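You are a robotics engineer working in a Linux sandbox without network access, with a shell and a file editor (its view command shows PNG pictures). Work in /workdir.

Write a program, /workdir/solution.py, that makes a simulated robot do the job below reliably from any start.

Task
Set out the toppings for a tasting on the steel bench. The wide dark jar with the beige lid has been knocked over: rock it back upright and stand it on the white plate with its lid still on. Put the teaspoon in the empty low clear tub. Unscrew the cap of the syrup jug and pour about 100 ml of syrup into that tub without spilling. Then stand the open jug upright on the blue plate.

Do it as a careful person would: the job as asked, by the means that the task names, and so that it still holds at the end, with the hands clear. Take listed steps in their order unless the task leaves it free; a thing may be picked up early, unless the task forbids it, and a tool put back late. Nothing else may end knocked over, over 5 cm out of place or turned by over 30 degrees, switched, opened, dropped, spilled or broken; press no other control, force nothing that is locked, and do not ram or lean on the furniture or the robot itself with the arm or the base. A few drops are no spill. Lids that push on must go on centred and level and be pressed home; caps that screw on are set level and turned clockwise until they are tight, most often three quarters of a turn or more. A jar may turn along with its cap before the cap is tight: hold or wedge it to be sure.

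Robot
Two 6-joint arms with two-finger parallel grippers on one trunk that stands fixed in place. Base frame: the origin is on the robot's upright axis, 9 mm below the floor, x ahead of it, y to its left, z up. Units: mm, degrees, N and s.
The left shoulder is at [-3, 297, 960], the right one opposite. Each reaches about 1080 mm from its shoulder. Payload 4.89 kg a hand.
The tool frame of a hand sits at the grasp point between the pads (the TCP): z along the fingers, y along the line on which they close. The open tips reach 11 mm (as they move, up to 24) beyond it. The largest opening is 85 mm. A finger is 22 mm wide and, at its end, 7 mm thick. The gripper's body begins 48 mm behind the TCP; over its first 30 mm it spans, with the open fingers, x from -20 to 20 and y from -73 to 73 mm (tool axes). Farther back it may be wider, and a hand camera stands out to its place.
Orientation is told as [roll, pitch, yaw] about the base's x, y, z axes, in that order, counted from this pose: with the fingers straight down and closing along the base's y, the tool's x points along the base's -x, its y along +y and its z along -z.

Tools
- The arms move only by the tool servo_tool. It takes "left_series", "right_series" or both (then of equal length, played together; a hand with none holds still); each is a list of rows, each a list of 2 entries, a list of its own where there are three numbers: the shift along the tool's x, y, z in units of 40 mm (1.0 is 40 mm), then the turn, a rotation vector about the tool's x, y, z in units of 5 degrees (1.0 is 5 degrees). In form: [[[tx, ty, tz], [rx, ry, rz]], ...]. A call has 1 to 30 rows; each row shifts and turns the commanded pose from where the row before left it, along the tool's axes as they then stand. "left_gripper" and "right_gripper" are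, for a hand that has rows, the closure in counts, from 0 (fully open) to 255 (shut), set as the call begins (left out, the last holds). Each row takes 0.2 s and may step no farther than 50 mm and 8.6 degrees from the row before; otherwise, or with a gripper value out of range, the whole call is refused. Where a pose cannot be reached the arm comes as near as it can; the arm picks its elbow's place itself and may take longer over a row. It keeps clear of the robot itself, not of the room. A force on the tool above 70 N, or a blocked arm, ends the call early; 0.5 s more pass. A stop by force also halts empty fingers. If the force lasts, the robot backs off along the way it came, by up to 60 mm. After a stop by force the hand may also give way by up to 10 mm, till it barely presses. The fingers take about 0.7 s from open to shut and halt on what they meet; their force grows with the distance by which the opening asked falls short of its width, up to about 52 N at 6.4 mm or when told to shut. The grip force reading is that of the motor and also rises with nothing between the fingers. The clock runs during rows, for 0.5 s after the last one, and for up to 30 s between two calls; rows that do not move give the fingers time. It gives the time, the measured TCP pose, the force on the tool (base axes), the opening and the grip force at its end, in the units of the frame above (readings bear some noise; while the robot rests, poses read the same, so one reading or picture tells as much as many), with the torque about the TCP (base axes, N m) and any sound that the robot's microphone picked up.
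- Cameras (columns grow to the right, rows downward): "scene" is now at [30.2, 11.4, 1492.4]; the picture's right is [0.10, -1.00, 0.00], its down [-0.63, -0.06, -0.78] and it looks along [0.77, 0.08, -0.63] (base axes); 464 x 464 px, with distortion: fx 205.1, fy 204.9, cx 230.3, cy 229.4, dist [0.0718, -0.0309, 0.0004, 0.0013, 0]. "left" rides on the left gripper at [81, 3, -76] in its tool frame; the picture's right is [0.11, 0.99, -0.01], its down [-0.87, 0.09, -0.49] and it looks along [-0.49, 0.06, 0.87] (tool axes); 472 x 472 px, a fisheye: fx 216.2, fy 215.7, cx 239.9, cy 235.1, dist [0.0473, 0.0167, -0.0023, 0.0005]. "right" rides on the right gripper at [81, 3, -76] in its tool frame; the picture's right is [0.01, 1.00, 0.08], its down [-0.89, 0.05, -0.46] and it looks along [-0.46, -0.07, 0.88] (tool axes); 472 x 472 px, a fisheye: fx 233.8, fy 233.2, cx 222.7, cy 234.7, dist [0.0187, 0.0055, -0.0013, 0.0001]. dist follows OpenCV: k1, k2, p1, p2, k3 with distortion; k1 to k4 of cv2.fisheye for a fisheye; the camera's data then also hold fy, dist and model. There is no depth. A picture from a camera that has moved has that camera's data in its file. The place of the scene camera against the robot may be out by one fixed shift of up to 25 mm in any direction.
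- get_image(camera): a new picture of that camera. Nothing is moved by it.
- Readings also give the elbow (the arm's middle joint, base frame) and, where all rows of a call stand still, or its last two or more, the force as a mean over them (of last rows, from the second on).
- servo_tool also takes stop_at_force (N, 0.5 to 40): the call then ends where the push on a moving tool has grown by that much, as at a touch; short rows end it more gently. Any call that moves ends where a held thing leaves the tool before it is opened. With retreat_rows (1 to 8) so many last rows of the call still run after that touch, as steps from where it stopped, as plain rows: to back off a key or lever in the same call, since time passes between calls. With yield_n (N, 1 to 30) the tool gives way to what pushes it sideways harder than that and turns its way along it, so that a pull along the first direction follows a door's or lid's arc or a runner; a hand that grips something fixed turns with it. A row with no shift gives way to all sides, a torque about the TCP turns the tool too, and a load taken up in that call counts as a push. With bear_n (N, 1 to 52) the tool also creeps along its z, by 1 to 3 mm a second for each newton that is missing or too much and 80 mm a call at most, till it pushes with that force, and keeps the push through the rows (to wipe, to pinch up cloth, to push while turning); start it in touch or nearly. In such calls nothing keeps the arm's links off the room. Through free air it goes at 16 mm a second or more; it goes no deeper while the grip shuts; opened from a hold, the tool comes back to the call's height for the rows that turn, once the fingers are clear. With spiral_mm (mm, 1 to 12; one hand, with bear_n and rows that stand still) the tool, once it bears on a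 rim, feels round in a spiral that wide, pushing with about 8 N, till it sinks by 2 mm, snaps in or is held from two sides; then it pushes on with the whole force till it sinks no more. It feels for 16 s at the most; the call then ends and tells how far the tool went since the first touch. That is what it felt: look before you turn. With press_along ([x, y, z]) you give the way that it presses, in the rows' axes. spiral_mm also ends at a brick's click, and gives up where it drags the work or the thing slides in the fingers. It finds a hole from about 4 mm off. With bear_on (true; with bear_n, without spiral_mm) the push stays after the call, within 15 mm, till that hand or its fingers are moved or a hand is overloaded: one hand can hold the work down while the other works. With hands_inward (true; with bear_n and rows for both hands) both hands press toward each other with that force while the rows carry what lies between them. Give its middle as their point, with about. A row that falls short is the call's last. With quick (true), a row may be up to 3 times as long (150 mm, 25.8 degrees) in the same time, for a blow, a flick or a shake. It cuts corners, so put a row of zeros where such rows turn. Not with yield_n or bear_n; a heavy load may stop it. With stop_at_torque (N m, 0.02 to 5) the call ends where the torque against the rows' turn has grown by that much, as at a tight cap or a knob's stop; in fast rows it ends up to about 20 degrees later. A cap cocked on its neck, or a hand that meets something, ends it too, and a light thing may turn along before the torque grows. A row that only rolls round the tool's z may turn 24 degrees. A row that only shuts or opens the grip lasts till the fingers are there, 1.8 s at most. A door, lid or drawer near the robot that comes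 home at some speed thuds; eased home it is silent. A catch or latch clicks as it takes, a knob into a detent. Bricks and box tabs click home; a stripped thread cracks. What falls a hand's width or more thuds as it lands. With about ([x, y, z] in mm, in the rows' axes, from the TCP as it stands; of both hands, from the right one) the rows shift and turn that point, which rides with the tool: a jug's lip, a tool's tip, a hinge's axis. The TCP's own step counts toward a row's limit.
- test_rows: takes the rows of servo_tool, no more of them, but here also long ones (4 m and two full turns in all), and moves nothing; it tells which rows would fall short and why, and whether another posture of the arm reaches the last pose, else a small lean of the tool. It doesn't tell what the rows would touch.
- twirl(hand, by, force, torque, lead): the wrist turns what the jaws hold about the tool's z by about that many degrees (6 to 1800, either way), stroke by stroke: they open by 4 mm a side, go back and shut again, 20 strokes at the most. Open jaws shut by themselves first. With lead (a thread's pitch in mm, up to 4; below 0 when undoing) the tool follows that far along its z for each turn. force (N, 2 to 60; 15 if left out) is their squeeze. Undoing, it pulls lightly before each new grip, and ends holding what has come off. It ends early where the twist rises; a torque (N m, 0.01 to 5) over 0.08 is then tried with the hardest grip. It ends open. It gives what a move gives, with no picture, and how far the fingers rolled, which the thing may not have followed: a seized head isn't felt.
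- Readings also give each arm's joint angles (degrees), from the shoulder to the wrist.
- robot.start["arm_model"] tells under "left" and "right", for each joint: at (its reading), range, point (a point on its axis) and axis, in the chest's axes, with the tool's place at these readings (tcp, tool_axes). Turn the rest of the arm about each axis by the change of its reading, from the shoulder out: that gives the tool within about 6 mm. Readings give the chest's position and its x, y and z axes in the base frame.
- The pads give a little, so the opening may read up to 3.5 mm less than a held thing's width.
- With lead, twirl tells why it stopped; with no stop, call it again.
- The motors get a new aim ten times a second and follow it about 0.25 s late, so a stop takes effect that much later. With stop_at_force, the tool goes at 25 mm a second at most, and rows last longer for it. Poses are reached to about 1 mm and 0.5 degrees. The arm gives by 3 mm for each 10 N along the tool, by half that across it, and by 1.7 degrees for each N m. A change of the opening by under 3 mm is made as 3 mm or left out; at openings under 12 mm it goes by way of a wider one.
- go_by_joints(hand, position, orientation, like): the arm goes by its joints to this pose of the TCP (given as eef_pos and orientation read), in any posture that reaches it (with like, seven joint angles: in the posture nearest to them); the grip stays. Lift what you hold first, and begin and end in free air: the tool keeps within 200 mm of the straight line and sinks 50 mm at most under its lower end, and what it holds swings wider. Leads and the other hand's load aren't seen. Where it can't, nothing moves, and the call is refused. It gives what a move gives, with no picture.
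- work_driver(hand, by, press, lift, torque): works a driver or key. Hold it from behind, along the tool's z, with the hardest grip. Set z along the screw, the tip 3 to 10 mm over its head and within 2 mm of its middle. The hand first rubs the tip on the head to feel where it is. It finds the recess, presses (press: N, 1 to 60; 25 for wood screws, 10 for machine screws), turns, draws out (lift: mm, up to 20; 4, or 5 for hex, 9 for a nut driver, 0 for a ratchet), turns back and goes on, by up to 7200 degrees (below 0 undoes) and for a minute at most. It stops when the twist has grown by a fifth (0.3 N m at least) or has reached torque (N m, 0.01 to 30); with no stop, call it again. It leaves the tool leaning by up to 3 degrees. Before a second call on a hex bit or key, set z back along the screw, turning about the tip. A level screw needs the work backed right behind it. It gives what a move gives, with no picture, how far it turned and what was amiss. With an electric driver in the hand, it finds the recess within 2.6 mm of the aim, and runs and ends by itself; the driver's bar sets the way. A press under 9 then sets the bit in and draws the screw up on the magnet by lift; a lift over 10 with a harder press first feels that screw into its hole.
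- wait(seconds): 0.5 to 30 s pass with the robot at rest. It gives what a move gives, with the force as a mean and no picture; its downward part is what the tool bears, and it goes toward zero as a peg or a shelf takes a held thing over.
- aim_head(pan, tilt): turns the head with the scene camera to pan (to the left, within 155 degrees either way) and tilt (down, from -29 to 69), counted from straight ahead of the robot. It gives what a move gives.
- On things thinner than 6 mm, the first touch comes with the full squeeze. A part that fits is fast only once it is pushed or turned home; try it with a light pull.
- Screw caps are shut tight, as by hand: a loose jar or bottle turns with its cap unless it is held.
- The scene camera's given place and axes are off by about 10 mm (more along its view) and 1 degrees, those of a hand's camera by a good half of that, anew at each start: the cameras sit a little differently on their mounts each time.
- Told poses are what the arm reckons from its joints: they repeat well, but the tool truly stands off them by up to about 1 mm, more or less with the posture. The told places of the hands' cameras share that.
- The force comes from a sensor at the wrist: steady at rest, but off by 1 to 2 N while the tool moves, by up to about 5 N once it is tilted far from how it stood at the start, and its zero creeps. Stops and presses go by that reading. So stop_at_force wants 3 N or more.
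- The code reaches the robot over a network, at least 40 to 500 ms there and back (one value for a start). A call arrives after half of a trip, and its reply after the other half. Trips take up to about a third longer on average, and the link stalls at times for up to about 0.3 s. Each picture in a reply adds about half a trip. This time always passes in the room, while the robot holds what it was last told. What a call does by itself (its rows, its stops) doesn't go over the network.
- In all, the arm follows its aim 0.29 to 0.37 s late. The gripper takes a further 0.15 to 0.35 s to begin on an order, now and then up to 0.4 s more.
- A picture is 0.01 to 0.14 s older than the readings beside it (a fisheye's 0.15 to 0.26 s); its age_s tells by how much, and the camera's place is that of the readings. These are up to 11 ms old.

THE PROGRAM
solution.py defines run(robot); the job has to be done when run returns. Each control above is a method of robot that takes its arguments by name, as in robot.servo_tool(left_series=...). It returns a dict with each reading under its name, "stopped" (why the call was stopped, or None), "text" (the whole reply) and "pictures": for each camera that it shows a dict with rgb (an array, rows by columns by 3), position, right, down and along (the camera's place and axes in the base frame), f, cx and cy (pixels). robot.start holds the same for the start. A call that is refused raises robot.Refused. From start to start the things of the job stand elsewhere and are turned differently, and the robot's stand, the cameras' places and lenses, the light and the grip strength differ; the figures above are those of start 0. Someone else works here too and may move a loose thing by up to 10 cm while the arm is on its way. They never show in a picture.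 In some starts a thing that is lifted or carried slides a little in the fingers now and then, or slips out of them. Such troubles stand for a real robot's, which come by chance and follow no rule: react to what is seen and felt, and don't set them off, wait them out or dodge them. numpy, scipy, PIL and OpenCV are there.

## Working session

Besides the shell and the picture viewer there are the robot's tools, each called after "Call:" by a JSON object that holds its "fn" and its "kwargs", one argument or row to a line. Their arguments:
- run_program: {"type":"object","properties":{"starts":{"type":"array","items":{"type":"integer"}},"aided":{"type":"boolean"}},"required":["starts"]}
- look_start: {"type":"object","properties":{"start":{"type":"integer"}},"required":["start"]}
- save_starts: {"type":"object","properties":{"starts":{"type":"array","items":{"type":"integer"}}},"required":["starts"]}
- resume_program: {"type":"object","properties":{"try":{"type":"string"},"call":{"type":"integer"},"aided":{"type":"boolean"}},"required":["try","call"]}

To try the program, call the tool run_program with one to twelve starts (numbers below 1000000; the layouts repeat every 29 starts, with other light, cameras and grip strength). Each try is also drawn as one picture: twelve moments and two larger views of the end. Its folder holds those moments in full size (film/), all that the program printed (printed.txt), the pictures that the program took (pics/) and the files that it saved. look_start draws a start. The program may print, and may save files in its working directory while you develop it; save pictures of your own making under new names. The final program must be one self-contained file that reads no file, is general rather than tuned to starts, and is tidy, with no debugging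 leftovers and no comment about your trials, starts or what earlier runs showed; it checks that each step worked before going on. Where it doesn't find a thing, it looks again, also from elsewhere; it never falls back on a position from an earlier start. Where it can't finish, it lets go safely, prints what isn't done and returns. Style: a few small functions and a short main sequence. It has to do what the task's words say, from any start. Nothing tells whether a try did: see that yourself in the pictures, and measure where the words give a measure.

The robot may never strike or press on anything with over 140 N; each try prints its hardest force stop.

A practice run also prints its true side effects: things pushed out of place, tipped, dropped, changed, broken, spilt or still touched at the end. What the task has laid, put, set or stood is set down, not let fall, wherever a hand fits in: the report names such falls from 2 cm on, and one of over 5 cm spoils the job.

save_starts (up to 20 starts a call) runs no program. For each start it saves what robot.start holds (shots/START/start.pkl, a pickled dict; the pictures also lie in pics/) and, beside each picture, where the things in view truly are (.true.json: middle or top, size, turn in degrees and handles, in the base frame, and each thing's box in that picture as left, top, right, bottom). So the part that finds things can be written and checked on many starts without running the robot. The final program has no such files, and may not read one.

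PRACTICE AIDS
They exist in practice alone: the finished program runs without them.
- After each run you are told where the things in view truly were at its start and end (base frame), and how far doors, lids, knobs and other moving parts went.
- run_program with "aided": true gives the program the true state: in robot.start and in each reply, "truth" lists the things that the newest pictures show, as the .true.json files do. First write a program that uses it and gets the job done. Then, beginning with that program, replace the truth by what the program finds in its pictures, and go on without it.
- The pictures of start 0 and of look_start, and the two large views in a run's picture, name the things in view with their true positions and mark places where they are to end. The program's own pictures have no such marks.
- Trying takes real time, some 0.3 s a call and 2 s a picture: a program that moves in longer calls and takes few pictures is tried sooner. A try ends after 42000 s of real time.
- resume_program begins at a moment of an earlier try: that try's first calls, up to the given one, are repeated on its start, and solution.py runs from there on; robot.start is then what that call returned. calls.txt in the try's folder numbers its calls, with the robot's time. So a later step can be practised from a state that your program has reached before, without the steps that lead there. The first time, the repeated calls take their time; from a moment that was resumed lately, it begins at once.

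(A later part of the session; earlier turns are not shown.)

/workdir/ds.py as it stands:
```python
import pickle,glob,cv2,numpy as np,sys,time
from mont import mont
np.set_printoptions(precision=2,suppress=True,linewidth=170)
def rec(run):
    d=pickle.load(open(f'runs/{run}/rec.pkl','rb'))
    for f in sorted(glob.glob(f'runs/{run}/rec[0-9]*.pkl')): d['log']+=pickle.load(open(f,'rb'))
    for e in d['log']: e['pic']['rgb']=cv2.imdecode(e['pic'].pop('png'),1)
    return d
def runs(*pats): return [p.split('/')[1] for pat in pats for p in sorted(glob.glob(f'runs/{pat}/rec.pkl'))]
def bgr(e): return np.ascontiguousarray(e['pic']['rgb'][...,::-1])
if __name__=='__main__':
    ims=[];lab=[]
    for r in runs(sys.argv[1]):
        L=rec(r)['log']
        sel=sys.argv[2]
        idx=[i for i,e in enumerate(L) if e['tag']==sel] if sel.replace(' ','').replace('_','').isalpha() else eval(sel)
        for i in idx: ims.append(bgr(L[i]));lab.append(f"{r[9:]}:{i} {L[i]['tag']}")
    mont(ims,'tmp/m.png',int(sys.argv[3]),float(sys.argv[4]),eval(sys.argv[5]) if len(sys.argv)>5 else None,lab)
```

```bash
cd /workdir && cat src/b_view.py src/c_find.py
```

```text
# ---------------------------------------------------------------- pictures

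def grid(*axes):
    return np.array(list(itertools.product(*axes)), float)


def climb(score, start, steps, halvings=3):
    """Pattern search for the maximum of a score that takes many candidates at once."""
    best, steps = np.array(start, float), np.array(steps, float)
    pattern = grid(*[(0, -1, 1)] * len(best))
    for _ in range(40):
        values = score(best + pattern * steps)
        best += pattern[values.argmax()] * steps
        if values.argmax() == 0:
            if halvings == 0:
                break
            steps, halvings = steps / 2, halvings - 1
    return best, values.max()


class View:
    """A picture of a hand camera, split into layers that can be read at points in space."""

    def __init__(self, picture, pose, lens_error):
        self.picture, self.pose = picture, pose
        self.eye = picture["position"] + pose[1] @ lens_error
        self.axes = np.array([picture["right"], picture["down"], picture["along"]])
        r, g, b = cv2.split(np.log(cv2.GaussianBlur(picture["rgb"].astype(np.float32), (0, 0), 0.7) + 8))
        self.grey, self.red, self.yellow, self.blue = (r + g + b) / 3, r - g, g - b, b - r
        self.beige = np.exp(-((self.yellow - 0.42) / 0.25) ** 2 - ((self.red - 0.15) / 0.2) ** 2) * (self.grey > 3.7)
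        self.lines = cv2.morphologyEx(self.grey, cv2.MORPH_TOPHAT, np.ones((7, 7)))
        bend = abs(self.grey - cv2.GaussianBlur(self.grey, (0, 0), 1.5))
        self.grain = np.log(cv2.GaussianBlur(bend, (0, 0), 1) + 0.004)
        self.grain -= np.median(self.grain[(self.grey > 4.3) & (self.grey < 5.5)])
        self.bare = np.float32((self.grain < 0.7) & (np.hypot(self.red, self.yellow) < 0.3) & (self.grey > 3.7))

    def pixels(self, points):
        c = self.picture
        x, y, z = np.tensordot(self.axes, points - self.eye, (1, -1)).astype(np.float32)
        off_axis = np.hypot(x, y) + 1e-6
        angle = np.arctan2(off_axis, z)
        scale = angle * np.polyval(np.float32([*c["dist"][::-1], 1]), np.minimum(angle, 1.5) ** 2) / off_axis
        return np.float32(x * scale * c["f"] + c["cx"]), np.float32(y * scale * c["fy"] + c["cy"])

    def read(self, layer, points):
        """The layer's values where the points appear; NaN outside the picture."""
        columns, rows = self.pixels(points.reshape(-1, *points.shape[-2:]))
        return cv2.remap(layer, columns, rows, cv2.INTER_LINEAR, borderValue=np.nan).reshape(points.shape[:-1])

    def contrast(self, layer, inside, outside, full):
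        """From -1 to 1: how far the layer is higher at the inside points than at their outside partners."""
        return np.nan_to_num(np.tanh((self.read(layer, inside) - self.read(layer, outside)) / full)).mean(-1)

    def edge(self, layer, points, outward, full):
        """The contrast across an outline, taken close to it and a little farther off."""
        return np.mean([self.contrast(layer, points - step, points + step, full) for step in (outward, 2 * outward)], 0)


def pad_edges():
    """Pairs of points, light side and dark side, along the edges of the open finger pads in the tool frame."""
    edges = [((11, 43.7, -24), (11, 43.7, 6), Y), ((11, 48.8, -24), (11, 48.8, -1), -Y),
             ((11, 45, -26.3), (11, 48, -26.3), UP), ((-7, 42.5, 11), (7, 42.5, 11), UP),
             ((-11, 42.5, -22), (-11, 42.5, 8), -Y)]
    pairs = np.concatenate([[np.linspace(a, b, 8) + side * light for side in (1, -1)] for a, b, light in edges], 1)
    return np.concatenate([pairs, pairs * [1, -1, 1]], 1)


def lens_error(view):
    """How far the camera sits from its given place, in tool axes, found from where it sees the open fingers."""
    place, axes = view.pose

    def score(shifts):
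        light, dark = place + (pad_edges()[:, None] - shifts[:, None]) @ axes.T
        return view.contrast(view.grey, light, dark, 1)

    shifts = grid(np.arange(-15, 16, 1.5), np.arange(-15, 16, 1), np.arange(-27, 28, 1.5))
    return climb(score, shifts[score(shifts).argmax()], [1, 1, 1])[0]


# ---------------------------------------------------------------- what the things look like
# Each function scores many guesses at once: `at` is where the thing stands, `ahead` the way it points,
# and `blur` how far the guess may be off.

ROUND = heading(np.arange(0, 360, 10))
BOTH = np.array([1, -1])[:, None, None, None]
TUB_FLOOR_RADIUS, TUB_FLARE = 39.7, 1 / 6


def unit(vectors):
    return vectors / np.linalg.norm(vectors, axis=-1, keepdims=True)


def along(first, last, count):
    return np.linspace(first, last, count)[:, None]


def disc(view, layer, centre, radius, blur, full):
    return view.edge(layer, centre + radius * ROUND, blur * ROUND, full)


def drum(view, layer, at, radius, heights, blur, full):
    """Contrast round an upright cylinder whose outline runs at one height on the near side, at another behind."""
    near = (ROUND * (view.eye - at)).sum(-1, keepdims=True) > radius
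    return disc(view, layer, at + np.where(near, *heights) * UP, radius, blur, full)


def flanks(view, layer, centres, axis, radius, blur, full):
    """Contrast along the two straight outlines of a round body."""
    ray = centres - view.eye
    across = BOTH * unit(np.cross(axis, ray))
    return view.edge(layer, centres + radius * across, blur * across, full).mean(0)


def white_plate(view, at, ahead, blur):
    face = view.read(view.grey, at + 15 * UP + 80 * ROUND)
    uneven = np.median(np.nan_to_num(abs(face - np.roll(face, 3, -1)), nan=1), -1)
    lighter = disc(view, view.grey, at + 19 * UP, 100, blur, 0.4)
    warmer = disc(view, view.blue, at + 19 * UP, 100, blur, -0.1)
    return np.maximum(lighter, (lighter + 2 * warmer) / 3) - uneven


def blue_plate(view, at, ahead, blur):
    return disc(view, view.blue, at + 19 * UP, 100, blur, 1)


def tub(view, at, ahead, blur):
    rim, wide = at + 59 * UP + 50.25 * ROUND, cv2.dilate(view.lines, np.ones((3, 3)))
    lines = wide if blur > 3 else (wide + view.lines) / 2
    rise = view.read(lines, rim) - view.read(view.lines, rim + BOTH * (blur + 4) * ROUND).max(0)
    return np.nan_to_num(np.tanh(rise / 0.15)).mean(-1)


def cap(view, at, ahead, blur):
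    return drum(view, view.red, at, 20.5, (0, 20), blur, 0.7)


def jug_cap(view, at, ahead, blur):
    return cap(view, at + 188 * UP, ahead, blur)


def jug_mouth(view, at, ahead, blur):
    shoulder = (view.read(view.grey, at + 160 * UP + 34 * ROUND) > 4.2).mean(-1)
    return shoulder * drum(view, view.grey, at, 13.3, (205, 177), blur, -1.5)


def jug_handle(view, at, ahead, blur):
    bar, across = at + 180 * UP + along(24, 50, 12) * ahead, BOTH * np.cross(UP, ahead)
    middle, flank, beside = (view.read(view.grey, bar + offset * across) for offset in (0, 4, 7.5))
    ridge = np.tanh((middle - flank) / 0.1).min(0).clip(0) + 0.6 * np.tanh(abs(flank - beside) / 0.1).min(0)
    pale = (np.hypot(view.read(view.red, bar), view.read(view.yellow, bar)) < 0.25) & (middle[0] > 4.2)
    return np.nan_to_num(pale * ridge).mean(-1)


def capped_jug(view, at, ahead, blur):
    return jug_cap(view, at, ahead, blur) + 0.1 * jug_handle(view, at, ahead, blur)


def open_jug(view, at, ahead, blur):
    return jug_mouth(view, at, ahead, blur) + 0.1 * jug_handle(view, at, ahead, blur)


def standing_jar(view, at, ahead, blur):
    return drum(view, view.beige, at, 40.5, (134, 155), blur, 0.6)


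def lying_jar(view, at, ahead, blur):
    centre = at + 46 * UP
    across = unit(np.cross(ahead, view.eye - centre))
    angles = along(0.2, np.pi - 0.2, 10)
    near = np.cos(angles) * across + np.sin(angles) * np.cross(across, ahead)

    def end(layer, middle, way, radius, full):
        shows = (way * (view.eye - middle)).sum(-1, keepdims=True) > 0
        return view.edge(layer, middle + radius * np.where(shows, -near, near), blur * (way - shows * near), full)

    shoulder = np.nan_to_num(np.tanh(2 * (4.2 - view.read(view.grey, centre + 28 * ahead + 42 * near)))).mean(-1)
    return np.mean([end(view.beige, centre - 10.5 * ahead, -ahead, 40.5, 0.6),
                    end(view.beige, centre + 10.5 * ahead, ahead, 40.5, 0.6),
                    flanks(view, view.beige, centre + along(-6, 6, 3) * ahead, ahead, 40.5, blur, 0.6),
                    flanks(view, view.grey, centre + along(45, 140, 10) * ahead, ahead, 45, blur + 4, -0.6),
                    end(view.grey, centre + 143 * ahead, ahead, 44, -0.6), shoulder], 0)


def spoon_shape(view, at, ahead, blur):
    across = unit(np.cross(UP, ahead))
    up, outward = np.cross(ahead, across), ROUND[:, :1] * ahead + ROUND[:, 1:2] * across
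    rim = at + 10 * up + 12 * outward + 8 * ROUND[:, :1] * ahead
    stem = at - along(30, 112, 14) * ahead + along(13, 3, 14) * up
    rise = view.read(view.grain, stem) - view.read(view.grain, stem + BOTH * (5 + 2 * blur) * across).max(0)
    bowl = view.contrast(view.grain, rim, rim + (4 + 2 * blur) * outward, 1.5)
    handle = np.nan_to_num(np.tanh(rise / 1.5)).mean(-1)
    return (bowl + handle + np.minimum(bowl, handle)) / 3


def spoon(view, at, ahead, blur):
    around = at + (87 * ROUND[:, :1] - 45) * ahead + 32 * ROUND[:, 1:2] * np.cross(UP, ahead)
    return spoon_shape(view, at, ahead, blur) * np.nan_to_num(view.read(view.bare, around)).mean(-1) ** 2


def tub_with_spoon(view, at, ahead, blur):
    stem, across = at - along(5, 68, 16) * ahead + along(31, 83, 16) * UP, BOTH * np.cross(UP, ahead)
    bowl = at + 19 * ahead + 16 * UP
    leaning = (view.contrast(view.grain, stem + 2.5 * across, stem + 11 * across, 1).mean(0)
               + 0.3 * view.contrast(view.grain, bowl + 8 * ROUND, bowl + 26 * ROUND, 1))
    return tub(view, at, ahead, blur) + 0.2 * (leaning - 0.45)


def spoon_bowl(view, at, ahead, blur):
    return view.contrast(view.grain, at + 9 * UP + 12 * ROUND, at + 9 * UP + 36 * ROUND, 1.5)


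def syrup_in(view, at):
    """The millilitres in the tub, from the depth at which a filling of its shape fits the amber outline."""
    light = np.exp(view.grey - (view.red + 2 * view.yellow) / 3)
    near = ROUND @ (view.eye - at) - TUB_FLOOR_RADIUS > TUB_FLARE * (view.eye - at)[2]

    def score(guesses):
        heights = np.where(near, 0, guesses[:, 2:])[..., None]
        outline = at + guesses[:, None] * [1, 1, 0] + heights * UP + (TUB_FLOOR_RADIUS + TUB_FLARE * heights) * ROUND
        return view.edge(light, outline, ROUND, -300)

    covered = (view.read(view.blue, at + along(20, 34, 4)[:, None] * ROUND) < -0.35).mean()
    if covered < 0.5:
        return 15 * covered
    guesses = grid(range(-8, 9, 2), range(-8, 9, 2), range(0, 50, 3))
    depth = climb(score, guesses[score(guesses).argmax()], [1, 1, 2])[0][2] - 1
    return np.pi * depth * (TUB_FLOOR_RADIUS + TUB_FLARE * (1 + depth / 2)) ** 2 / 1000


def jar_lid(view, at, ahead, blur):
    return np.nan_to_num(view.read(view.beige, at + 46 * UP + 25 * ROUND)).mean(-1)


@dataclass
class Kind:
    looks: Callable     # its score
    cue: Callable       # a score that needs no direction; the same function for a round thing
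    blur: float         # the step at which the cue still finds it
    sure: float         # the least score that counts as found
    sight: tuple        # how to look at it: height to aim at, distance, pitch
    posts: list         # upright cylinders that enclose it: how far ahead, height, radius


JUG_POSTS = [(0, 150, 49), (0, 210, 22), (42, 190, 14)]
KINDS = {
    "white plate": Kind(white_plate, white_plate, 20, 0.4, (0, 360, 58), [(0, 20, 100)]),
    "blue plate": Kind(blue_plate, blue_plate, 20, 0.35, (0, 360, 58), [(0, 20, 100)]),
    "lying jar": Kind(lying_jar, jar_lid, 12, 0.4, (46, 290, 70), [(20, 92, 50), (65, 92, 50), (110, 92, 52)]),
    "jar": Kind(standing_jar, standing_jar, 12, 0.5, (150, 230, 75), [(0, 156, 46)]),
    "spoon": Kind(spoon, spoon_bowl, 6, 0.52, (0, 300, 66), [(0, 14, 23), (-45, 14, 15), (-100, 10, 17)]),
    "tub": Kind(tub, tub, 6, 0.6, (30, 300, 58), [(0, 61, 51)]),
    "tub with spoon": Kind(tub_with_spoon, tub, 6, 0.6, (30, 300, 58), [(0, 61, 51), (-62, 92, 16)]),
    "jug": Kind(capped_jug, jug_cap, 8, 0.5, (205, 200, 90), JUG_POSTS),
    "open jug": Kind(open_jug, jug_mouth, 4, 0.65, (205, 200, 90), JUG_POSTS),
    "cap": Kind(cap, cap, 8, 0.4, (10, 300, 75), [(0, 20, 21)]),
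}


def scorer(view, looks, level, blur):
    """A score function for rows of (x, y, yaw)."""
    def score(guesses):
        return np.concatenate([looks(view, (part * [1, 1, 0] + level * UP)[:, None], heading(part[:, 2:]), blur)
                               for part in np.array_split(guesses, len(guesses) // 2000 + 1)])
    return score


def fit(view, kind, guess, level):
    """Refine a guess (x, y, yaw). Returns the score, the place and the yaw."""
    fine = max(1.2, np.linalg.norm(view.eye - [*guess[:2], level + kind.sight[0]]) / 140)
    for blur in (max(kind.blur / 2, fine), fine):
        steps = [blur, blur, blur * (kind.looks is not kind.cue)]
        guess, score = climb(scorer(view, kind.looks, level, blur), guess, steps, 2)
    return score, np.array([*guess[:2], level]), guess[2]


def search(view, kind, places, count):
    """The fits at the likeliest few of many places."""
    guesses, level = places * [1, 1, 0], places[0, 2]
    cues, fits = scorer(view, kind.cue, level, kind.blur)(guesses), []
    for _ in range(count):
        guess = guesses[cues.argmax()]
        cues[apart(guesses, guess) < 40] = -np.inf
        if kind.looks is not kind.cue:
            guess, _ = climb(scorer(view, kind.cue, level, kind.blur / 3), guess, [kind.blur / 2] * 2 + [0], 2)
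            span = np.arange(-2, 3) * kind.blur
            turned = guess + grid(span, span, np.arange(0, 360, 4))
            guess = turned[scorer(view, kind.looks, level, kind.blur / 2)(turned).argmax()]
        fits.append(fit(view, kind, guess, level))
    return fits
```

```bash
cd /workdir && cat src/d_bench.py; cat dev/rec.py resume.py build.sh pics.py calls.py
```

```text
# ---------------------------------------------------------------- what is known of the bench

def posts_of(name, at, yaw):
    """Upright cylinders (x, y, top, radius) that enclose a thing."""
    return np.array([[*(at + ahead * heading(yaw) + top * UP), radius] for ahead, top, radius in KINDS[name].posts])


def gap(balls, posts):
    beside = apart(balls[:, None], posts) - posts[:, 3]
    above = balls[:, None, 2] - posts[:, 2]
    return (np.hypot(beside.clip(0), above.clip(0)) - balls[:, 3:]).min(initial=np.inf)


class Bench:
    """The arms, the height of the bench top and the place and yaw of each thing that has been seen on it."""

    def __init__(self, robot):
        self.robot = robot
        self.arms = [Arm(robot, "right"), Arm(robot, "left")]
        for arm in self.arms:
            arm.lens_error = lens_error(View(robot.start["pictures"][arm.name], arm.aim, np.zeros(3)))
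        self.facing = robot.start["head pan, tilt"][0]
        self.level = USUAL_BENCH_HEIGHT
        self.things, self.clutter, self.outline = {}, np.zeros((0, 4)), None
        self.active, self.view, self.sides = None, None, deque([0, 35, -35])

    def spot(self, ahead, left):
        return ahead * heading(self.facing) + left * heading(self.facing + 90) + self.level * UP

    def cells(self, step):
        return self.spot(np.arange(450, 1200, step)[:, None, None], np.arange(-750, 750, step)[:, None])

    def floor(self, at, *but):
        """The point of the bench or of a plate that lies under a place."""
        on_plate = any("plate" in name and apart(at, self.things[name][0]) < 50 for name in self.things.keys() - but)
        return np.array([*at[:2], self.level + PLATE_FLOOR * on_plate])

    def posts(self, *but):
        return np.vstack([self.clutter, *(posts_of(name, *self.things[name]) for name in self.things.keys() - but)])

    def room(self, at, *but):
        """How far a place is from other things and from the edge of what is known to be bench."""
        posts = self.posts(*but)
        return min((apart(posts, at) - posts[:, 3]).min(), cv2.pointPolygonTest(self.outline, at[:2], True))

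    def free_spots(self, near, room, *but):
        spots = [at for at in self.cells(35).reshape(-1, 3) if self.room(at, *but) > room]
        return sorted(spots, key=lambda at: apart(at, near))

    def allows(self, arm, poses, opening, posts, spare=0):
        """Whether the arm can pass through the poses clear of the posts and without unwinding its wrist."""
        last = None
        for pose in poses:
            q = arm.joints(pose, slack=-spare)
            if q is None or (last is not None and abs(q[5] - last[5]) > 120):
                return False
            if gap(arm.balls(q, opening), posts) < 5 + 2 * spare:
                return False
            last = q
        return True

    def arms_for(self, at):
        return sorted(self.arms, key=lambda arm: apart(arm.base, at) - 200 * (arm is self.active))

    def park(self, arm):
        arm.travel((arm.mirror @ PARKED, DOWN), self.level + OVERHEAD)

    def go(self, arm, pose):
        """Bring one arm to a pose, over everything on the bench and with the other arm out of the way."""
        for other in self.arms:
            if other is not arm and self.active is not arm:
                self.park(other)
        self.active = arm
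        arm.travel(pose, self.level + OVERHEAD)

    def picture(self):
        arm = self.active
        arm.send([STILL])
        self.view = View(self.robot.get_image(camera=arm.name)["pictures"][arm.name], arm.pose(), arm.lens_error)
        return self.view

    def look(self, point, distance, pitch, side=0):
        """A picture of a point. From the robot's side and at a slant, the steel doesn't glare."""
        for flatter, swerve in itertools.product(range(0, pitch - 20, 7), (0, 0.5, 1)):
            for arm in self.arms_for(point):
                azimuth = self.facing + side + swerve * wrap(bearing(point - arm.base) - self.facing - side)
                rolled = [pitched(azimuth, pitch - flatter, roll) for roll in fanned(30)]
                for pose in [(point - distance * axes[:, 2] - axes @ arm.lens, axes) for axes in rolled]:
                    if self.allows(arm, [pose], OPEN, self.posts(), spare=5):
                        self.go(arm, pose)
                        return self.picture()
        raise Trouble("no camera can get to see that place")

    def survey(self, side=0):
        return [self.look(self.spot(850, left), 500, 58, side) for left in (420, 150, -100, -300, -500)]

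    def candidates(self, views, names):
        """Where a thing may be, as (name, place, yaw), those first on which the pictures agree best."""
        found = []
        for name in names:
            fits = [search(view, KINDS[name], self.cells(KINDS[name].blur).reshape(-1, 3), 6) for view in views]
            for score, at, yaw in itertools.chain(*fits):
                support = sum(max(s * (apart(place, at) < 30) for s, place, _ in seen) for seen in fits)
                found.append(((support + score) / KINDS[name].sure, name, at, yaw))
        kept = []
        for _, name, at, yaw in sorted(found, key=lambda entry: -entry[0]):
            if all(apart(at, other[1]) > 60 for other in kept):
                kept.append((name, at, yaw))
        return kept

    def triangulate(self, views, name):
        _, at, _ = self.candidates(views, [name])[0]
        return climb(lambda places: sum(KINDS[name].cue(view, places[:, None], X, 3) for view in views), at, [4] * 3)[0]

    def confirm(self, names, name, near, side=0):
        """Look closely around a place for a thing in any of its states, and note it. Returns the state or None."""
        for _ in range(3):
            height, distance, pitch = KINDS[name].sight
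            view = self.look(near + height * UP, distance, pitch - abs(side) // 3, side)
            places = self.floor(near, name) + grid(range(-140, 141, 4), range(-140, 141, 4), [0])
            fits = [(score / KINDS[state].sure, state, at, yaw)
                    for state in names for score, at, yaw in search(view, KINDS[state], places, 3)]
            belief, name, at, yaw = max(fits, key=lambda entry: entry[0])
            if belief < 1:
                return None
            self.forget(*names)
            self.things[name] = at, yaw
            if apart(at, near) < 20:
                break
            near = at
        return name

    def forget(self, *names):
        self.things = {name: thing for name, thing in self.things.items() if name not in names}

    def hunt(self, names, views):
        """Look closely at what a survey shows; failing that, survey again from either side."""
        for side in (None, -25, 25):
            for name, at, _ in self.candidates(self.survey(side) if side else views, names)[:3]:
                if state := self.confirm(names, name, at):
                    return state
        raise Lost(f"the {names[0]} is nowhere to be seen")

    def locate(self, *names):
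        """Find a thing afresh, first where it was and then anywhere. Returns the state that it is in."""
        for name in self.things.keys() & names:
            for side in self.sides:
                if state := self.confirm(names, name, self.things[name][0], side):
                    return state
        return self.hunt(names, self.survey())

    def front_edge(self, views):
        """The distance and the bearing of the bench's front edge, where bright steel gives way to darker floor."""
        lines = grid(range(400, 800, 5), self.facing + np.arange(-30, 30))
        inward = heading(lines[:, 1:])
        points = lines[:, :1, None] * inward + along(-500, 500, 50) * np.cross(UP, inward) + self.level * UP
        lit = [np.where(cv2.erode(view.grey, np.ones((9, 9))) > 3.5, view.grey, np.nan) for view in views]
        return lines[sum(view.edge(layer, points, -7 * inward, 0.2) for view, layer in zip(views, lit)).argmax()]

    def draw_outline(self, edge, inward):
        """Known to be bench top is what lies between the things, and between them and the front edge."""
        points = np.vstack([post[:3] + (post[3] + 15) * ROUND for post in self.posts()])
        depth = points @ heading(inward) - edge
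        corners = np.vstack([points - np.outer(back, heading(inward)) for back in (depth, depth.clip(max=0))])
        self.outline = cv2.convexHull(np.float32(corners[:, :2]))

    def map_clutter(self, views):
        """Note what else stands on the bench: whatever no picture shows as bare steel or tape."""
        cells, bare = self.cells(5), []
        rings = [post[:3] + (post[3] + 15) * ROUND for post in self.posts()]
        for view in views:
            tape = np.float32((view.yellow > 0.7) & (view.red > 0))
            layer = np.maximum(view.bare, cv2.dilate(tape, np.ones((13, 13))))
            for ring in rings:
                corners = np.transpose(view.pixels(np.vstack([ring + 10 * UP, ring * [1, 1, 0] + self.level * UP])))
                cv2.fillConvexPoly(layer, cv2.convexHull(np.int32(corners)), np.nan)
            bare.append(view.read(layer, cells))
        taken = cv2.erode(np.uint8(np.fmax.reduce(bare) < 0.5), np.ones((3, 3)))[::3, ::3]
        self.clutter = np.insert(cells[::3, ::3][taken > 0] + 55 * UP, 3, 15, axis=1)

    def feel_level(self):
        """Touch a free spot with the fingertips to learn the height of the bench."""
        for at in self.free_spots(self.spot(750, -150), 80):
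            for arm in self.arms_for(at):
                touch = holding(at, pitched(bearing(at - arm.base), 90), SHUT_TIPS)
                if self.allows(arm, [shifted(touch, 50 * UP), touch], 0, self.posts(), spare=10):
                    self.go(arm, shifted(touch, 50 * UP))
                    arm.grip(0)
                    felt = arm.follow([shifted(touch, -50 * UP)], step=2.5, stop_at_force=5)
                    tips = arm.aim[0][2] - SHUT_TIPS
                    arm.move(shifted(touch, 50 * UP))
                    arm.grip(OPEN)
                    if felt:
                        return tips
        raise Trouble("the bench top can't be felt")

    def take_stock(self):
        views = self.survey()
        self.level = np.median([self.triangulate(views, name)[2] for name in ("blue plate", "white plate", "jug")])
        for names in (["jug"], ["jar", "lying jar"], ["white plate"], ["blue plate"], ["spoon"], ["tub"]):
            self.hunt(names, views)
        self.draw_outline(*self.front_edge(views))
        self.map_clutter(views)
        self.level = self.feel_level()
        self.things = {name: (at * [1, 1, 0] + self.level * UP, yaw) for name, (at, yaw) in self.things.items()}


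# ---- development only: record every picture with the truth
import pickle as _pickle, builtins as _bi
np.set_printoptions(precision=1, suppress=True, linewidth=170)
_run = run
_LOG = open('log.txt', 'w')
def print(*a, **k):
    for f in [_LOG] + [None] * (str(a[0])[0].isupper() and not str(a[0])[:3].isupper()):
        _bi.print(f"[{REC.n} t{REC.last['time_s']:.0f} p{len(REC.log)-1}]", *a, flush=True, file=f)
class _Rec:
    def __init__(s, robot):
        s.__dict__.update(_r=robot, log=[], last=robot.start, tag='', n=0, states={}, calls=[])
    def __getattr__(s, name):
        f = getattr(s._r, name)
        if name in ('start', 'Refused'): return f
        def g(**k):
            r = f(**k); s.n += 1
            assert s.n < 520, 'dev limit'
            if name == 'get_image':
                c = dict(r['pictures'][k['camera']]); c['png'] = cv2.imencode('.png', c.pop('rgb'))[1]
                s.log.append(dict(pic=c, cam=k['camera'], truth=r.get('truth'), tag=s.tag, call=s.n,
                                  reply={a: b for a, b in s.last.items() if a not in ('pictures', 'text', 'truth', 'arm_model')}))
                if s.tag == 'pour': print('   true', [(t['name'][-7:], t['tilt'], t['centre']) for t in r.get('truth') or [] if 'jug' in t['name']])
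            else:
                s.last = r
                s.calls.append((s.n, {a: b for a, b in r.items() if a not in ('pictures', 'text', 'truth', 'arm_model')}))
                if r['stopped']: print('STOP', r['stopped'][:110])
                for key in r:
                    if 'reach' in key or 'sound' in key or 'hear' in key: print('NOTE', key, str(r[key])[:150])
            return r
        return g
def _tagged(owner, name, tag, after=None):
    f = owner[name] if isinstance(owner, dict) else getattr(owner, name)
    def g(*a, **k):
        old, REC.tag = REC.tag, tag(*a)
        try: r = f(*a, **k)
        finally: REC.tag = old
        if after: after(r, *a)
        return r
    if isinstance(owner, dict): owner[name] = g
    else: setattr(owner, name, g)
def _true(name):
    key = {'lying jar': 'spread jar', 'jar': 'spread jar', 'jug': 'syrup jug', 'open jug': 'syrup jug', 'cap': 'jug cap', 'spoon': 'teaspoon'}.get(name, 'side plate' if 'plate' in name else 'portion tub')
    for t in REC.log[-1]['truth'] or []:
        if key in t['name']:
            c = np.array([*t['centre'][:2], t['foot_top_z'][0]]); yaw = t['yaw']
            if name == 'lying jar': yaw = yaw % 180 - 90
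            yield c + heading(yaw) * {'lying jar': -70, 'jug': -4, 'open jug': -4, 'spoon': 47}.get(name, 0), yaw, t['tilt']
def _confirmed(r, bench, names, *a):
    if r is None: return print('NOT SEEN', names, a)
    at, yaw = bench.things[r]
    t = min(_true(r), key=lambda t: apart(t[0], at), default=None)
    print('see', r, at, round(yaw), *(['err', at - t[0], round(wrap(yaw - t[1])) if r in ('jug', 'open jug', 'spoon', 'lying jar') else '', 'tilt', t[2]] if t else []))
_tagged(Bench, 'confirm', lambda b, names, name, *a: name, _confirmed)
_tagged(Bench, 'survey', lambda *a: 'survey')
_tagged(Bench, 'feel_level', lambda *a: '', lambda r, b: print('level', b.level, r, [float(t[0][2]) for t in _true('tub')]))
_tagged(globals(), 'approach', lambda b, arm, name, pose, *a: (print('approach', name, arm.name, 'pitch', round(np.degrees(np.arcsin(-pose[1][2, 2].clip(-1, 1))))), 'hover ' + name)[1])
_tagged(globals(), 'meter', lambda *a: 'pour')
_tagged(globals(), 'check_target', lambda b, name: 'target ' + name)
_tagged(globals(), 'seize', lambda *a: '', lambda r, arm, *a: print('grip', arm.read('opening'), arm.read('grasp_force')))
_tagged(globals(), 'persist', lambda step, b, *a: (print('=====', step.__name__), REC.states.update({REC.n: _pickle.dumps(({k: v for k, v in b.__dict__.items() if k not in ('robot', 'arms', 'active', 'view')}, b.active.name, [{k: v for k, v in a.__dict__.items() if k not in ('robot', 'reply')} for a in b.arms]))}), step.__name__)[2])
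def run(robot):
    global REC
    REC = _Rec(robot)
    if '_RESUME' in globals():
        n, first, blob = _RESUME; REC.n = n
        state, active, arms = _pickle.loads(blob); todo = [False]
        def init(b, r):
            b.__dict__.update(state); b.robot = r; b.arms = [Arm.__new__(Arm) for _ in arms]; b.view = None
            for a, d in zip(b.arms, arms): a.__dict__.update(d, robot=r, reply=r.start)
            b.active = next(a for a in b.arms if a.name == active)
        Bench.__init__, Bench.take_stock = init, lambda b: None
        old = persist
        def skip(step, *a):
            todo[0] |= step.__name__ == first
            return old(step, *a) if todo[0] else None
        globals()['persist'] = skip
    try: _run(REC)
    finally:
        _pickle.dump(dict(start=robot.start, log=REC.log[:60], states=REC.states, calls=REC.calls), open('rec.pkl', 'wb'))
        for k in range(60, len(REC.log), 60): _pickle.dump(REC.log[k:k + 60], open(f'rec{k:03d}.pkl', 'wb'))
"""python3 resume.py RUN STEP [extra.py]: builds a solution that starts at that step"""
import sys,pickle,os,re
run,step=sys.argv[1:3]
n=[int(m) for m in re.findall(r'\[(\d+) t\d+ p-?\d+\] ===== '+step,open(f'runs/{run}/log.txt').read())][0]
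st=pickle.load(open(f'runs/{run}/rec.pkl','rb'))['states'][n]
open('tmp/state.py','w').write(f'\n_RESUME={n,step,st!r}\n'.replace(repr(repr(st)),repr(st)))
os.system('./build.sh tmp/state.py '+' '.join(sys.argv[3:]));print('resume',run,'at call',n)
#!/bin/sh
cd /workdir; cat src/*.py "$@" dev/rec.py > solution.py; python3 -m py_compile solution.py
"""python3 pics.py cols scale run:i,j run:k ... [crop=(..)]"""
from ds import *
ims=[];lab=[];crop=None
for a in sys.argv[3:]:
    if a.startswith('crop='): crop=eval(a[5:]);continue
    r,idx=a.split(':');n,s=r.split('_');L=rec(f'{int(n):03d}_start{s}')['log']
    for i in eval('['+idx+']'): ims.append(bgr(L[i]));lab.append(f"{s}:{i} {L[i]['tag']}")
mont(ims,'tmp/m.png',int(sys.argv[1]),float(sys.argv[2]),crop,lab)
"""python3 calls.py run_start first last [hand]"""
from ds import *
n,s=sys.argv[1].split('_');r=f'{int(n):03d}_start{s}';d=pickle.load(open(f'runs/{r}/rec.pkl','rb'));h=sys.argv[4] if len(sys.argv)>4 else 'right'
for k,c in d['calls']:
    if int(sys.argv[2])<=k<=int(sys.argv[3]):
        print(k,c['time_s'],*[c.get(f'{h}_{w}') for w in('eef_pos','orientation','force','wrist_torque','opening','grasp_force')],(c['stopped'] or '')[:60],{a:b for a,b in c.items() if not a.startswith(('left','right','chest','head','time','stopped'))} or '')
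```

```bash
cd /workdir && grep -h "DEV pour\|DEV amount" runs/035_start0/log.txt | cut -c1-110; echo; grep -h "DEV pour\|DEV amount" runs/035_start9/log.txt | cut -c1-110; echo;  grep -h "DEV pour\|DEV amount" runs/035_start21/log.txt | cut -c1-110; echo; grep -n "" runs/035_start13/log.txt | tail -90 | cut -c1-170
```

```text
[182 t354 p33] DEV amount 0.0
[203 t400 p38] DEV pour 70 1 0 0.0 [ 0.7 -1.  -3.6] [-0.3  0.2  0.1] 9.9
[206 t404 p39] DEV pour 71.7 1.0 0 0.0 [ 0.5 -0.2 -4.4] [-0.2  0.1  0. ] 9.9
[209 t409 p40] DEV pour 73.4 1.0 0 0.0 [ 0.9 -1.4 -3.2] [-0.3  0.1  0. ] 9.9
[212 t413 p41] DEV pour 75.1 1.0 0 0.0 [ 0.1  0.3 -3.6] [-0.2  0.1  0. ] 9.9
[215 t418 p42] DEV pour 76.8 1.0 0 0.0 [ 0.5  1.6 -5.5] [-0.2  0.   0. ] 9.9
[218 t422 p43] DEV pour 78.5 1.0 0 0.0 [ 0.7  2.8 -5.6] [-0.2  0.1 -0. ] 9.9
[221 t427 p44] DEV pour 80.2 1.0 0 0.0 [ 0.5  1.7 -5.9] [-0.1  0.1  0. ] 9.9
[224 t431 p45] DEV pour 81.9 1.0 0 0.0 [ 0.7  1.3 -5.7] [-0.1  0.1  0. ] 9.9
[227 t435 p46] DEV pour 83.6 1.0 1 1.1 [ 0.6  2.1 -6. ] [-0.1  0.1  0. ] 9.9
[230 t442 p47] DEV pour 85.0 4.0 27 5.9 [ 0.6  1.5 -5.6] [-0.1  0.1  0. ] 9.9
[233 t450 p48] DEV pour 86.0 4.0 36 2.1 [ 0.4  2.1 -5.3] [-0.1  0.1  0. ] 9.9
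[236 t457 p49] DEV pour 87.4 4.0 75 9.2 [ 0.4  1.4 -5.1] [-0.1  0.1  0. ] 9.9
[239 t463 p50] DEV pour 88 2.4 97 8.0 [ 0.5  1.1 -5. ] [-0.1  0.1  0. ] 9.9
[247 t487 p51] DEV amount 96.76614311066444

[181 t334 p33] DEV amount 0.0
[203 t377 p38] DEV pour 70 1 0 0.0 [-0.3 -2.9 -2.8] [-0.  0.  0.] 10.0
[206 t381 p39] DEV pour 71.7 1.0 0 0.1 [ 0.  -2.  -3.9] [-0.   0.1 -0. ] 10.0
[209 t386 p40] DEV pour 73.4 1.0 0 -0.1 [ 0.3 -1.5 -4.5] [-0.   0.1  0. ] 10.0
[212 t390 p41] DEV pour 75.1 1.0 0 0.0 [ 0.5 -2.6 -3.4] [ 0.   0.1 -0. ] 10.0
[215 t395 p42] DEV pour 76.8 1.0 0 0.0 [ 0.4 -0.5 -6.2] [-0.1  0.1  0. ] 10.0
[218 t399 p43] DEV pour 78.5 1.0 0 0.0 [ 0.7  0.6 -7.3] [-0.1  0.1  0. ] 10.0
[221 t404 p44] DEV pour 80.2 1.0 0 0.0 [ 0.5  0.4 -7.1] [-0.   0.1  0. ] 10.0
[224 t408 p45] DEV pour 81.9 1.0 4 3.0 [ 0.2  0.7 -6.9] [-0.   0.1  0. ] 10.0
[227 t415 p46] DEV pour 82.7 4.0 24 4.7 [ 0.2 -0.8 -4.8] [-0.1  0.1  0. ] 10.0
[230 t422 p47] DEV pour 83.8 4.0 70 10.6 [ 0.3  0.3 -5.4] [-0.1  0.  -0. ] 10.0
[233 t428 p48] DEV pour 84.9 2.5 82 4.4 [-0.1  0.5 -5.7] [-0.1  0.   0. ] 10.0
[236 t434 p49] DEV pour 85.8 2.2 107 9.8 [ 0.3  0.2 -5.6] [-0.   0.1  0. ] 10.0
[244 t459 p50] DEV amount 91.02240504135592

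[238 t527 p40] DEV amount 0.0
[268 t591 p45] DEV pour 70 1 0 0.0 [ 1.1 -2.6 -0.5] [-0.1 -0.   0. ] 9.9
[271 t597 p46] DEV pour 71.7 1.0 0 0.0 [ 0.4 -0.7 -4.6] [-0.   0.1  0. ] 9.9
[274 t602 p47] DEV pour 73.4 1.0 0 0.0 [ 0.  -0.3 -3.1] [-0.1 -0.1  0. ] 9.9
[277 t608 p48] DEV pour 75.1 1.0 0 0.0 [-0.4  0.3 -4.6] [ 0.1 -0.1 -0. ] 9.9
[280 t613 p49] DEV pour 76.8 1.0 0 0.0 [-0.1  1.2 -5.7] [-0. -0.  0.] 9.9
[283 t619 p50] DEV pour 78.5 1.0 0 0.0 [ 0.   0.7 -6.1] [-0. -0.  0.] 9.9
[286 t624 p51] DEV pour 80.2 1.0 4 3.3 [ 0.   1.1 -5.3] [-0.2 -0.   0. ] 9.9
[289 t632 p52] DEV pour 81.0 4.0 35 7.1 [ 0.7  0.1 -3.5] [0.  0.1 0. ] 9.9
[292 t641 p53] DEV pour 82.0 4.0 53 4.4 [-0.3 -0.1 -4.9] [0. 0. 0.] 9.9
[295 t649 p54] DEV pour 83.2 4.0 77 5.5 [ 0.8  0.6 -3.7] [0.  0.1 0. ] 9.9
[298 t656 p55] DEV pour 84.2 3.0 114 11.3 [-0.2  1.  -4.6] [-0. -0.  0.] 9.9
[306 t684 p56] DEV amount 120.18344908681664

89:[264 t532 p54] DEV amount 76.85515789595911
90:[267 t536 p55] see cap [ 632.5 -325.8  854.5] 0 err [-1.5 -0.8 -0.5]  tilt 0
91:[270 t540 p56] see open jug [ 725.4 -248.1  854.5] 100 err [-1.2 -0.2 -0.5] 0 tilt 0
92:[270 t540 p56] approach open jug right pitch 45
93:[273 t545 p57] DEV hover open jug 0.97 [1.5 0.3 0. ]
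94:[277 t552 p57] grip 10.0 17.3
95:[281 t565 p58] DEV target tub with spoon 0.7 [1.9 0.  0. ]
96:[284 t570 p59]    true [('rup jug', 60, [587.0, -375.0, 968.0]), ('jug cap', 0, [634.0, -325.0, 865.0])]
97:[284 t570 p59] DEV pour 70 1 101 0.0 [-3.4 -1.8 -0.6] [-0.5  0.  -0.1] 10.0
98:[292 t594 p60] see tub with spoon [ 491.6 -482.4  854.5] 311 err [-1.4 -0.4 -0.5]  tilt 0
99:[292 t594 p60] DEV amount 78.25957333506449
100:[295 t599 p61] see cap [ 632.5 -325.8  854.5] 0 err [-1.5 -0.8 -0.5]  tilt 0
101:[298 t602 p62] see open jug [ 725.4 -245.5  854.5] 100 err [-1.2 -0.5 -0.5] 1 tilt 0
102:[298 t602 p62] approach open jug right pitch 45
103:[301 t608 p63] DEV hover open jug 0.98 [1.7 0.3 0. ]
104:[305 t615 p63] grip 10.0 16.4
105:[306 t621 p63] STOP stopped in row 30 (right hand): the held thing left the tool; the commanded pose is now the measured one
106:[308 t629 p63] STOP stopped in row 2 (right hand): the force on the tool passed its limit at 73 N (the readings are from after the
107:[311 t634 p63] Looking again, as the right arm stopped in row 2 (right hand): the force on the tool passed its limit at 73 N (the readings are from after the stop); t
108:[314 t641 p64] see tub with spoon [ 490.4 -480.2  854.5] 325 err [-2.6  1.8 -0.5]  tilt 0
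109:[314 t641 p64] DEV amount 5.208333333333333
110:[320 t649 p66] see cap [ 611.  -343.2  854.5] 0 err [-2.   0.8 -0.5]  tilt 0
111:[323 t652 p67] see open jug [ 718.4 -245.1  854.5] 32 err [-1.1 -0.2 -0.5] 3 tilt 0
112:[323 t652 p67] approach open jug right pitch 90
113:[328 t665 p67] grip 32.7 93.8
114:[338 t685 p68] see tub with spoon [ 490.1 -480.7  854.5] 325 err [-2.9  1.3 -0.5]  tilt 0
115:[338 t685 p68] DEV amount 5.416666666666667
116:[341 t689 p69] see cap [ 611.  -343.2  854.5] 0 err [-2.   0.8 -0.5]  tilt 0
117:[344 t693 p70] see open jug [ 724.6 -248.8  854.5] 97 err [-0.7 -0.8 -0.5] 2 tilt 0
118:[344 t693 p70] approach cap right pitch 90
119:[347 t699 p71] DEV hover cap 0.61 [ 0.8 -0.7  0. ]
120:[351 t705 p71] grip 40.8 93.5
121:[361 t722 p72] see tub with spoon [ 490.3 -480.   854.5] 325 err [-2.7  2.  -0.5]  tilt 0
122:[361 t722 p72] DEV amount 5.520833333333334
123:[364 t726 p73] see cap [ 631.9 -323.2  854.5] 0 err [-1.1  0.8 -0.5]  tilt 0
124:[367 t730 p74] see open jug [ 724.1 -248.8  854.5] 96 err [-1.2 -0.8 -0.5] 1 tilt 0
125:[367 t730 p74] approach open jug right pitch 45
126:[370 t737 p75] DEV hover open jug 0.98 [ 1.2 -0.2  0. ]
127:[374 t744 p75] grip 10.0 25.7
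128:[378 t757 p76] DEV target tub with spoon 0.7 [ 1.9 -2.2  0. ]
129:[381 t761 p77]    true [('rup jug', 61, [587.0, -374.0, 967.0]), ('jug cap', 0, [633.0, -324.0, 865.0])]
130:[381 t761 p77] DEV pour 70 1 100 -1.1 [-1.7  0.1 -8.1] [-0.5  0.2 -0. ] 10.0
131:[389 t786 p78] see tub with spoon [ 490.9 -480.5  854.5] 324 err [-2.1  1.5 -0.5]  tilt 0
132:[389 t786 p78] DEV amount 5.416666666666667
133:[392 t791 p79] see cap [ 631.4 -323.2  854.5] 0 err [-1.6  0.8 -0.5]  tilt 0
134:[395 t794 p80] see open jug [ 724.6 -246.4  854.5] 98 err [-0.8 -0.5 -0.5] 2 tilt 0
135:[395 t794 p80] approach open jug right pitch 45
136:[398 t801 p81] DEV hover open jug 0.97 [1. 0. 0.]
137:[402 t807 p81] grip 10.0 21.5
138:[406 t820 p82] DEV target tub with spoon 0.71 [ 1.9 -2.2  0. ]
139:[409 t825 p83]    true [('rup jug', 61, [588.0, -374.0, 967.0]), ('jug cap', 0, [633.0, -324.0, 865.0])]
140:[409 t825 p83] DEV pour 70 1 100 -1.1 [-1.3 -0.4 -6.4] [-0.5  0.2 -0. ] 10.0
141:[417 t851 p84] see tub with spoon [ 490.3 -480.8  854.5] 324 err [-2.7  1.2 -0.5]  tilt 0
142:[417 t851 p84] DEV amount 5.3125
143:[420 t855 p85] see cap [ 631.9 -323.2  854.5] 0 err [-1.1  0.8 -0.5]  tilt 0
144:[423 t859 p86] see open jug [ 726.1 -249.6  854.5] 98 err [-1.3 -0.6 -0.5] 1 tilt 0
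145:[423 t859 p86] approach open jug right pitch 45
146:[426 t866 p87] DEV hover open jug 0.97 [ 1.5 -0.2  0. ]
147:[430 t873 p87] grip 10.5 15.2
148:[434 t886 p88] DEV target tub with spoon 0.72 [ 2.6 -1.9  0. ]
149:[437 t890 p89]    true [('rup jug', 60, [588.0, -374.0, 968.0]), ('jug cap', 0, [633.0, -324.0, 865.0])]
150:[437 t890 p89] DEV pour 70 1 100 0.0 [-1.9 -1.4 -3.7] [-0.2  0.2  0. ] 10.0
151:[445 t915 p90] see tub with spoon [ 490.6 -481.   854.5] 324 err [-2.4  1.  -0.5]  tilt 0
152:[445 t915 p90] DEV amount 5.625
153:[448 t920 p91] see cap [ 631.4 -323.2  854.5] 0 err [-1.6  0.8 -0.5]  tilt 0
154:[451 t924 p92] see open jug [ 727.6 -245.4  854.5] 99 err [-0.9 -0.4 -0.5] 1 tilt 0
155:[451 t924 p92] approach open jug right pitch 45
156:[454 t930 p93] DEV hover open jug 0.97 [ 1.3 -0.2  0. ]
157:[458 t937 p93] grip 10.0 16.2
158:[462 t950 p94] DEV target tub with spoon 0.71 [ 1.9 -1.5  0. ]
159:[465 t955 p95]    true [('rup jug', 61, [587.0, -374.0, 966.0]), ('jug cap', 0, [633.0, -324.0, 865.0])]
160:[465 t955 p95] DEV pour 70 1 103 2.2 [-0.8  0.9 -6.6] [-0.4  0.2  0. ] 10.0
161:[473 t981 p96] see tub with spoon [ 490.5 -480.7  854.5] 323 err [-2.5  1.3 -0.5]  tilt 0
162:[473 t981 p96] DEV amount 5.208333333333333
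163:[476 t986 p97] see cap [ 631.4 -323.2  854.5] 0 err [-1.6  0.8 -0.5]  tilt 0
164:[479 t989 p98] see open jug [ 728.6 -241.5  854.5] 100 err [-1.  -0.6 -0.5] 1 tilt 0
165:[479 t989 p98] approach open jug right pitch 45
166:[482 t996 p99] DEV hover open jug 0.97 [ 1.3 -0.2  0. ]
167:[486 t1002 p99] grip 10.0 19.9
168:[490 t1016 p100] DEV target tub with spoon 0.72 [ 1.9 -1.9  0. ]
169:[493 t1020 p101]    true [('rup jug', 60, [586.0, -376.0, 968.0]), ('jug cap', 0, [633.0, -324.0, 865.0])]
170:[493 t1020 p101] DEV pour 70 1 100 0.0 [-1.5 -0.6 -5.5] [-0.5  0.3 -0. ] 10.0
171:[502 t1047 p102] see tub with spoon [ 490.1 -480.6  854.5] 326 err [-2.9  1.4 -0.5]  tilt 0
172:[502 t1047 p102] DEV amount 5.416666666666667
173:[505 t1051 p103] see cap [ 631.9 -323.2  854.5] 0 err [-1.1  0.8 -0.5]  tilt 0
174:[508 t1055 p104] see open jug [ 730.  -240.5  854.5] 101 err [-0.7 -0.6 -0.5] 1 tilt 0
175:[508 t1055 p104] approach open jug right pitch 45
176:[511 t1062 p105] DEV hover open jug 0.99 [1.5 0.  0. ]
177:[515 t1068 p105] grip 10.0 24.1
178:[519 t1081 p106] DEV target tub with spoon 0.71 [ 2.2 -1.9  0. ]
```

```bash
cd /workdir && grep -n "DEV pour" runs/035_start13/log.txt | head -20 | cut -c1-120; python3 pics.py 3 1.0 35_13:53,54,64 35_9:49,50 35_21:56
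```

```text
59:[201 t395 p38] DEV pour 70 1 0 0.0 [-1.4  0.3 -8. ] [-0.3  0.1  0. ] 10.0
61:[204 t400 p39] DEV pour 71.7 1.0 0 0.0 [-3.8 -2.9 -3.7] [-0.3  0.2  0. ] 10.0
63:[207 t404 p40] DEV pour 73.4 1.0 0 0.0 [  0.1   1.5 -10. ] [-0.5  0.3  0. ] 10.0
65:[210 t409 p41] DEV pour 75.1 1.0 0 0.1 [-0.3  0.1 -8.4] [-0.3  0.1 -0. ] 10.0
67:[213 t414 p42] DEV pour 76.8 1.0 0 0.1 [-0.7  1.3 -8.3] [-0.3  0.  -0. ] 10.0
69:[216 t418 p43] DEV pour 78.5 1.0 4 3.2 [-0.4  0.3 -7.5] [-0.1  0.1  0. ] 10.0
71:[219 t426 p44] DEV pour 79.3 4.0 35 7.0 [ 0.6  1.2 -7. ] [-0.2  0.1 -0. ] 10.0
73:[222 t433 p45] DEV pour 80.3 4.0 63 6.6 [ 0.1  0.  -6.3] [-0.1  0.  -0. ] 10.0
75:[225 t440 p46] DEV pour 81.3 4.0 94 7.2 [-0.1  1.4 -7. ] [-0.2  0.1  0. ] 10.0
77:[228 t444 p47] DEV pour 82.4 0.5 98 5.1 [-0.2 -0.1 -6.6] [-0.1  0.   0. ] 10.0
87:[256 t507 p53] DEV pour 70 1 98 -2.2 [-2.  -0.6 -5.7] [-0.5  0.2 -0. ] 10.0
97:[284 t570 p59] DEV pour 70 1 101 0.0 [-3.4 -1.8 -0.6] [-0.5  0.  -0.1] 10.0
130:[381 t761 p77] DEV pour 70 1 100 -1.1 [-1.7  0.1 -8.1] [-0.5  0.2 -0. ] 10.0
140:[409 t825 p83] DEV pour 70 1 100 -1.1 [-1.3 -0.4 -6.4] [-0.5  0.2 -0. ] 10.0
150:[437 t890 p89] DEV pour 70 1 100 0.0 [-1.9 -1.4 -3.7] [-0.2  0.2  0. ] 10.0
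160:[465 t955 p95] DEV pour 70 1 103 2.2 [-0.8  0.9 -6.6] [-0.4  0.2  0. ] 10.0
170:[493 t1020 p101] DEV pour 70 1 100 0.0 [-1.5 -0.6 -5.5] [-0.5  0.3 -0. ] 10.0
```

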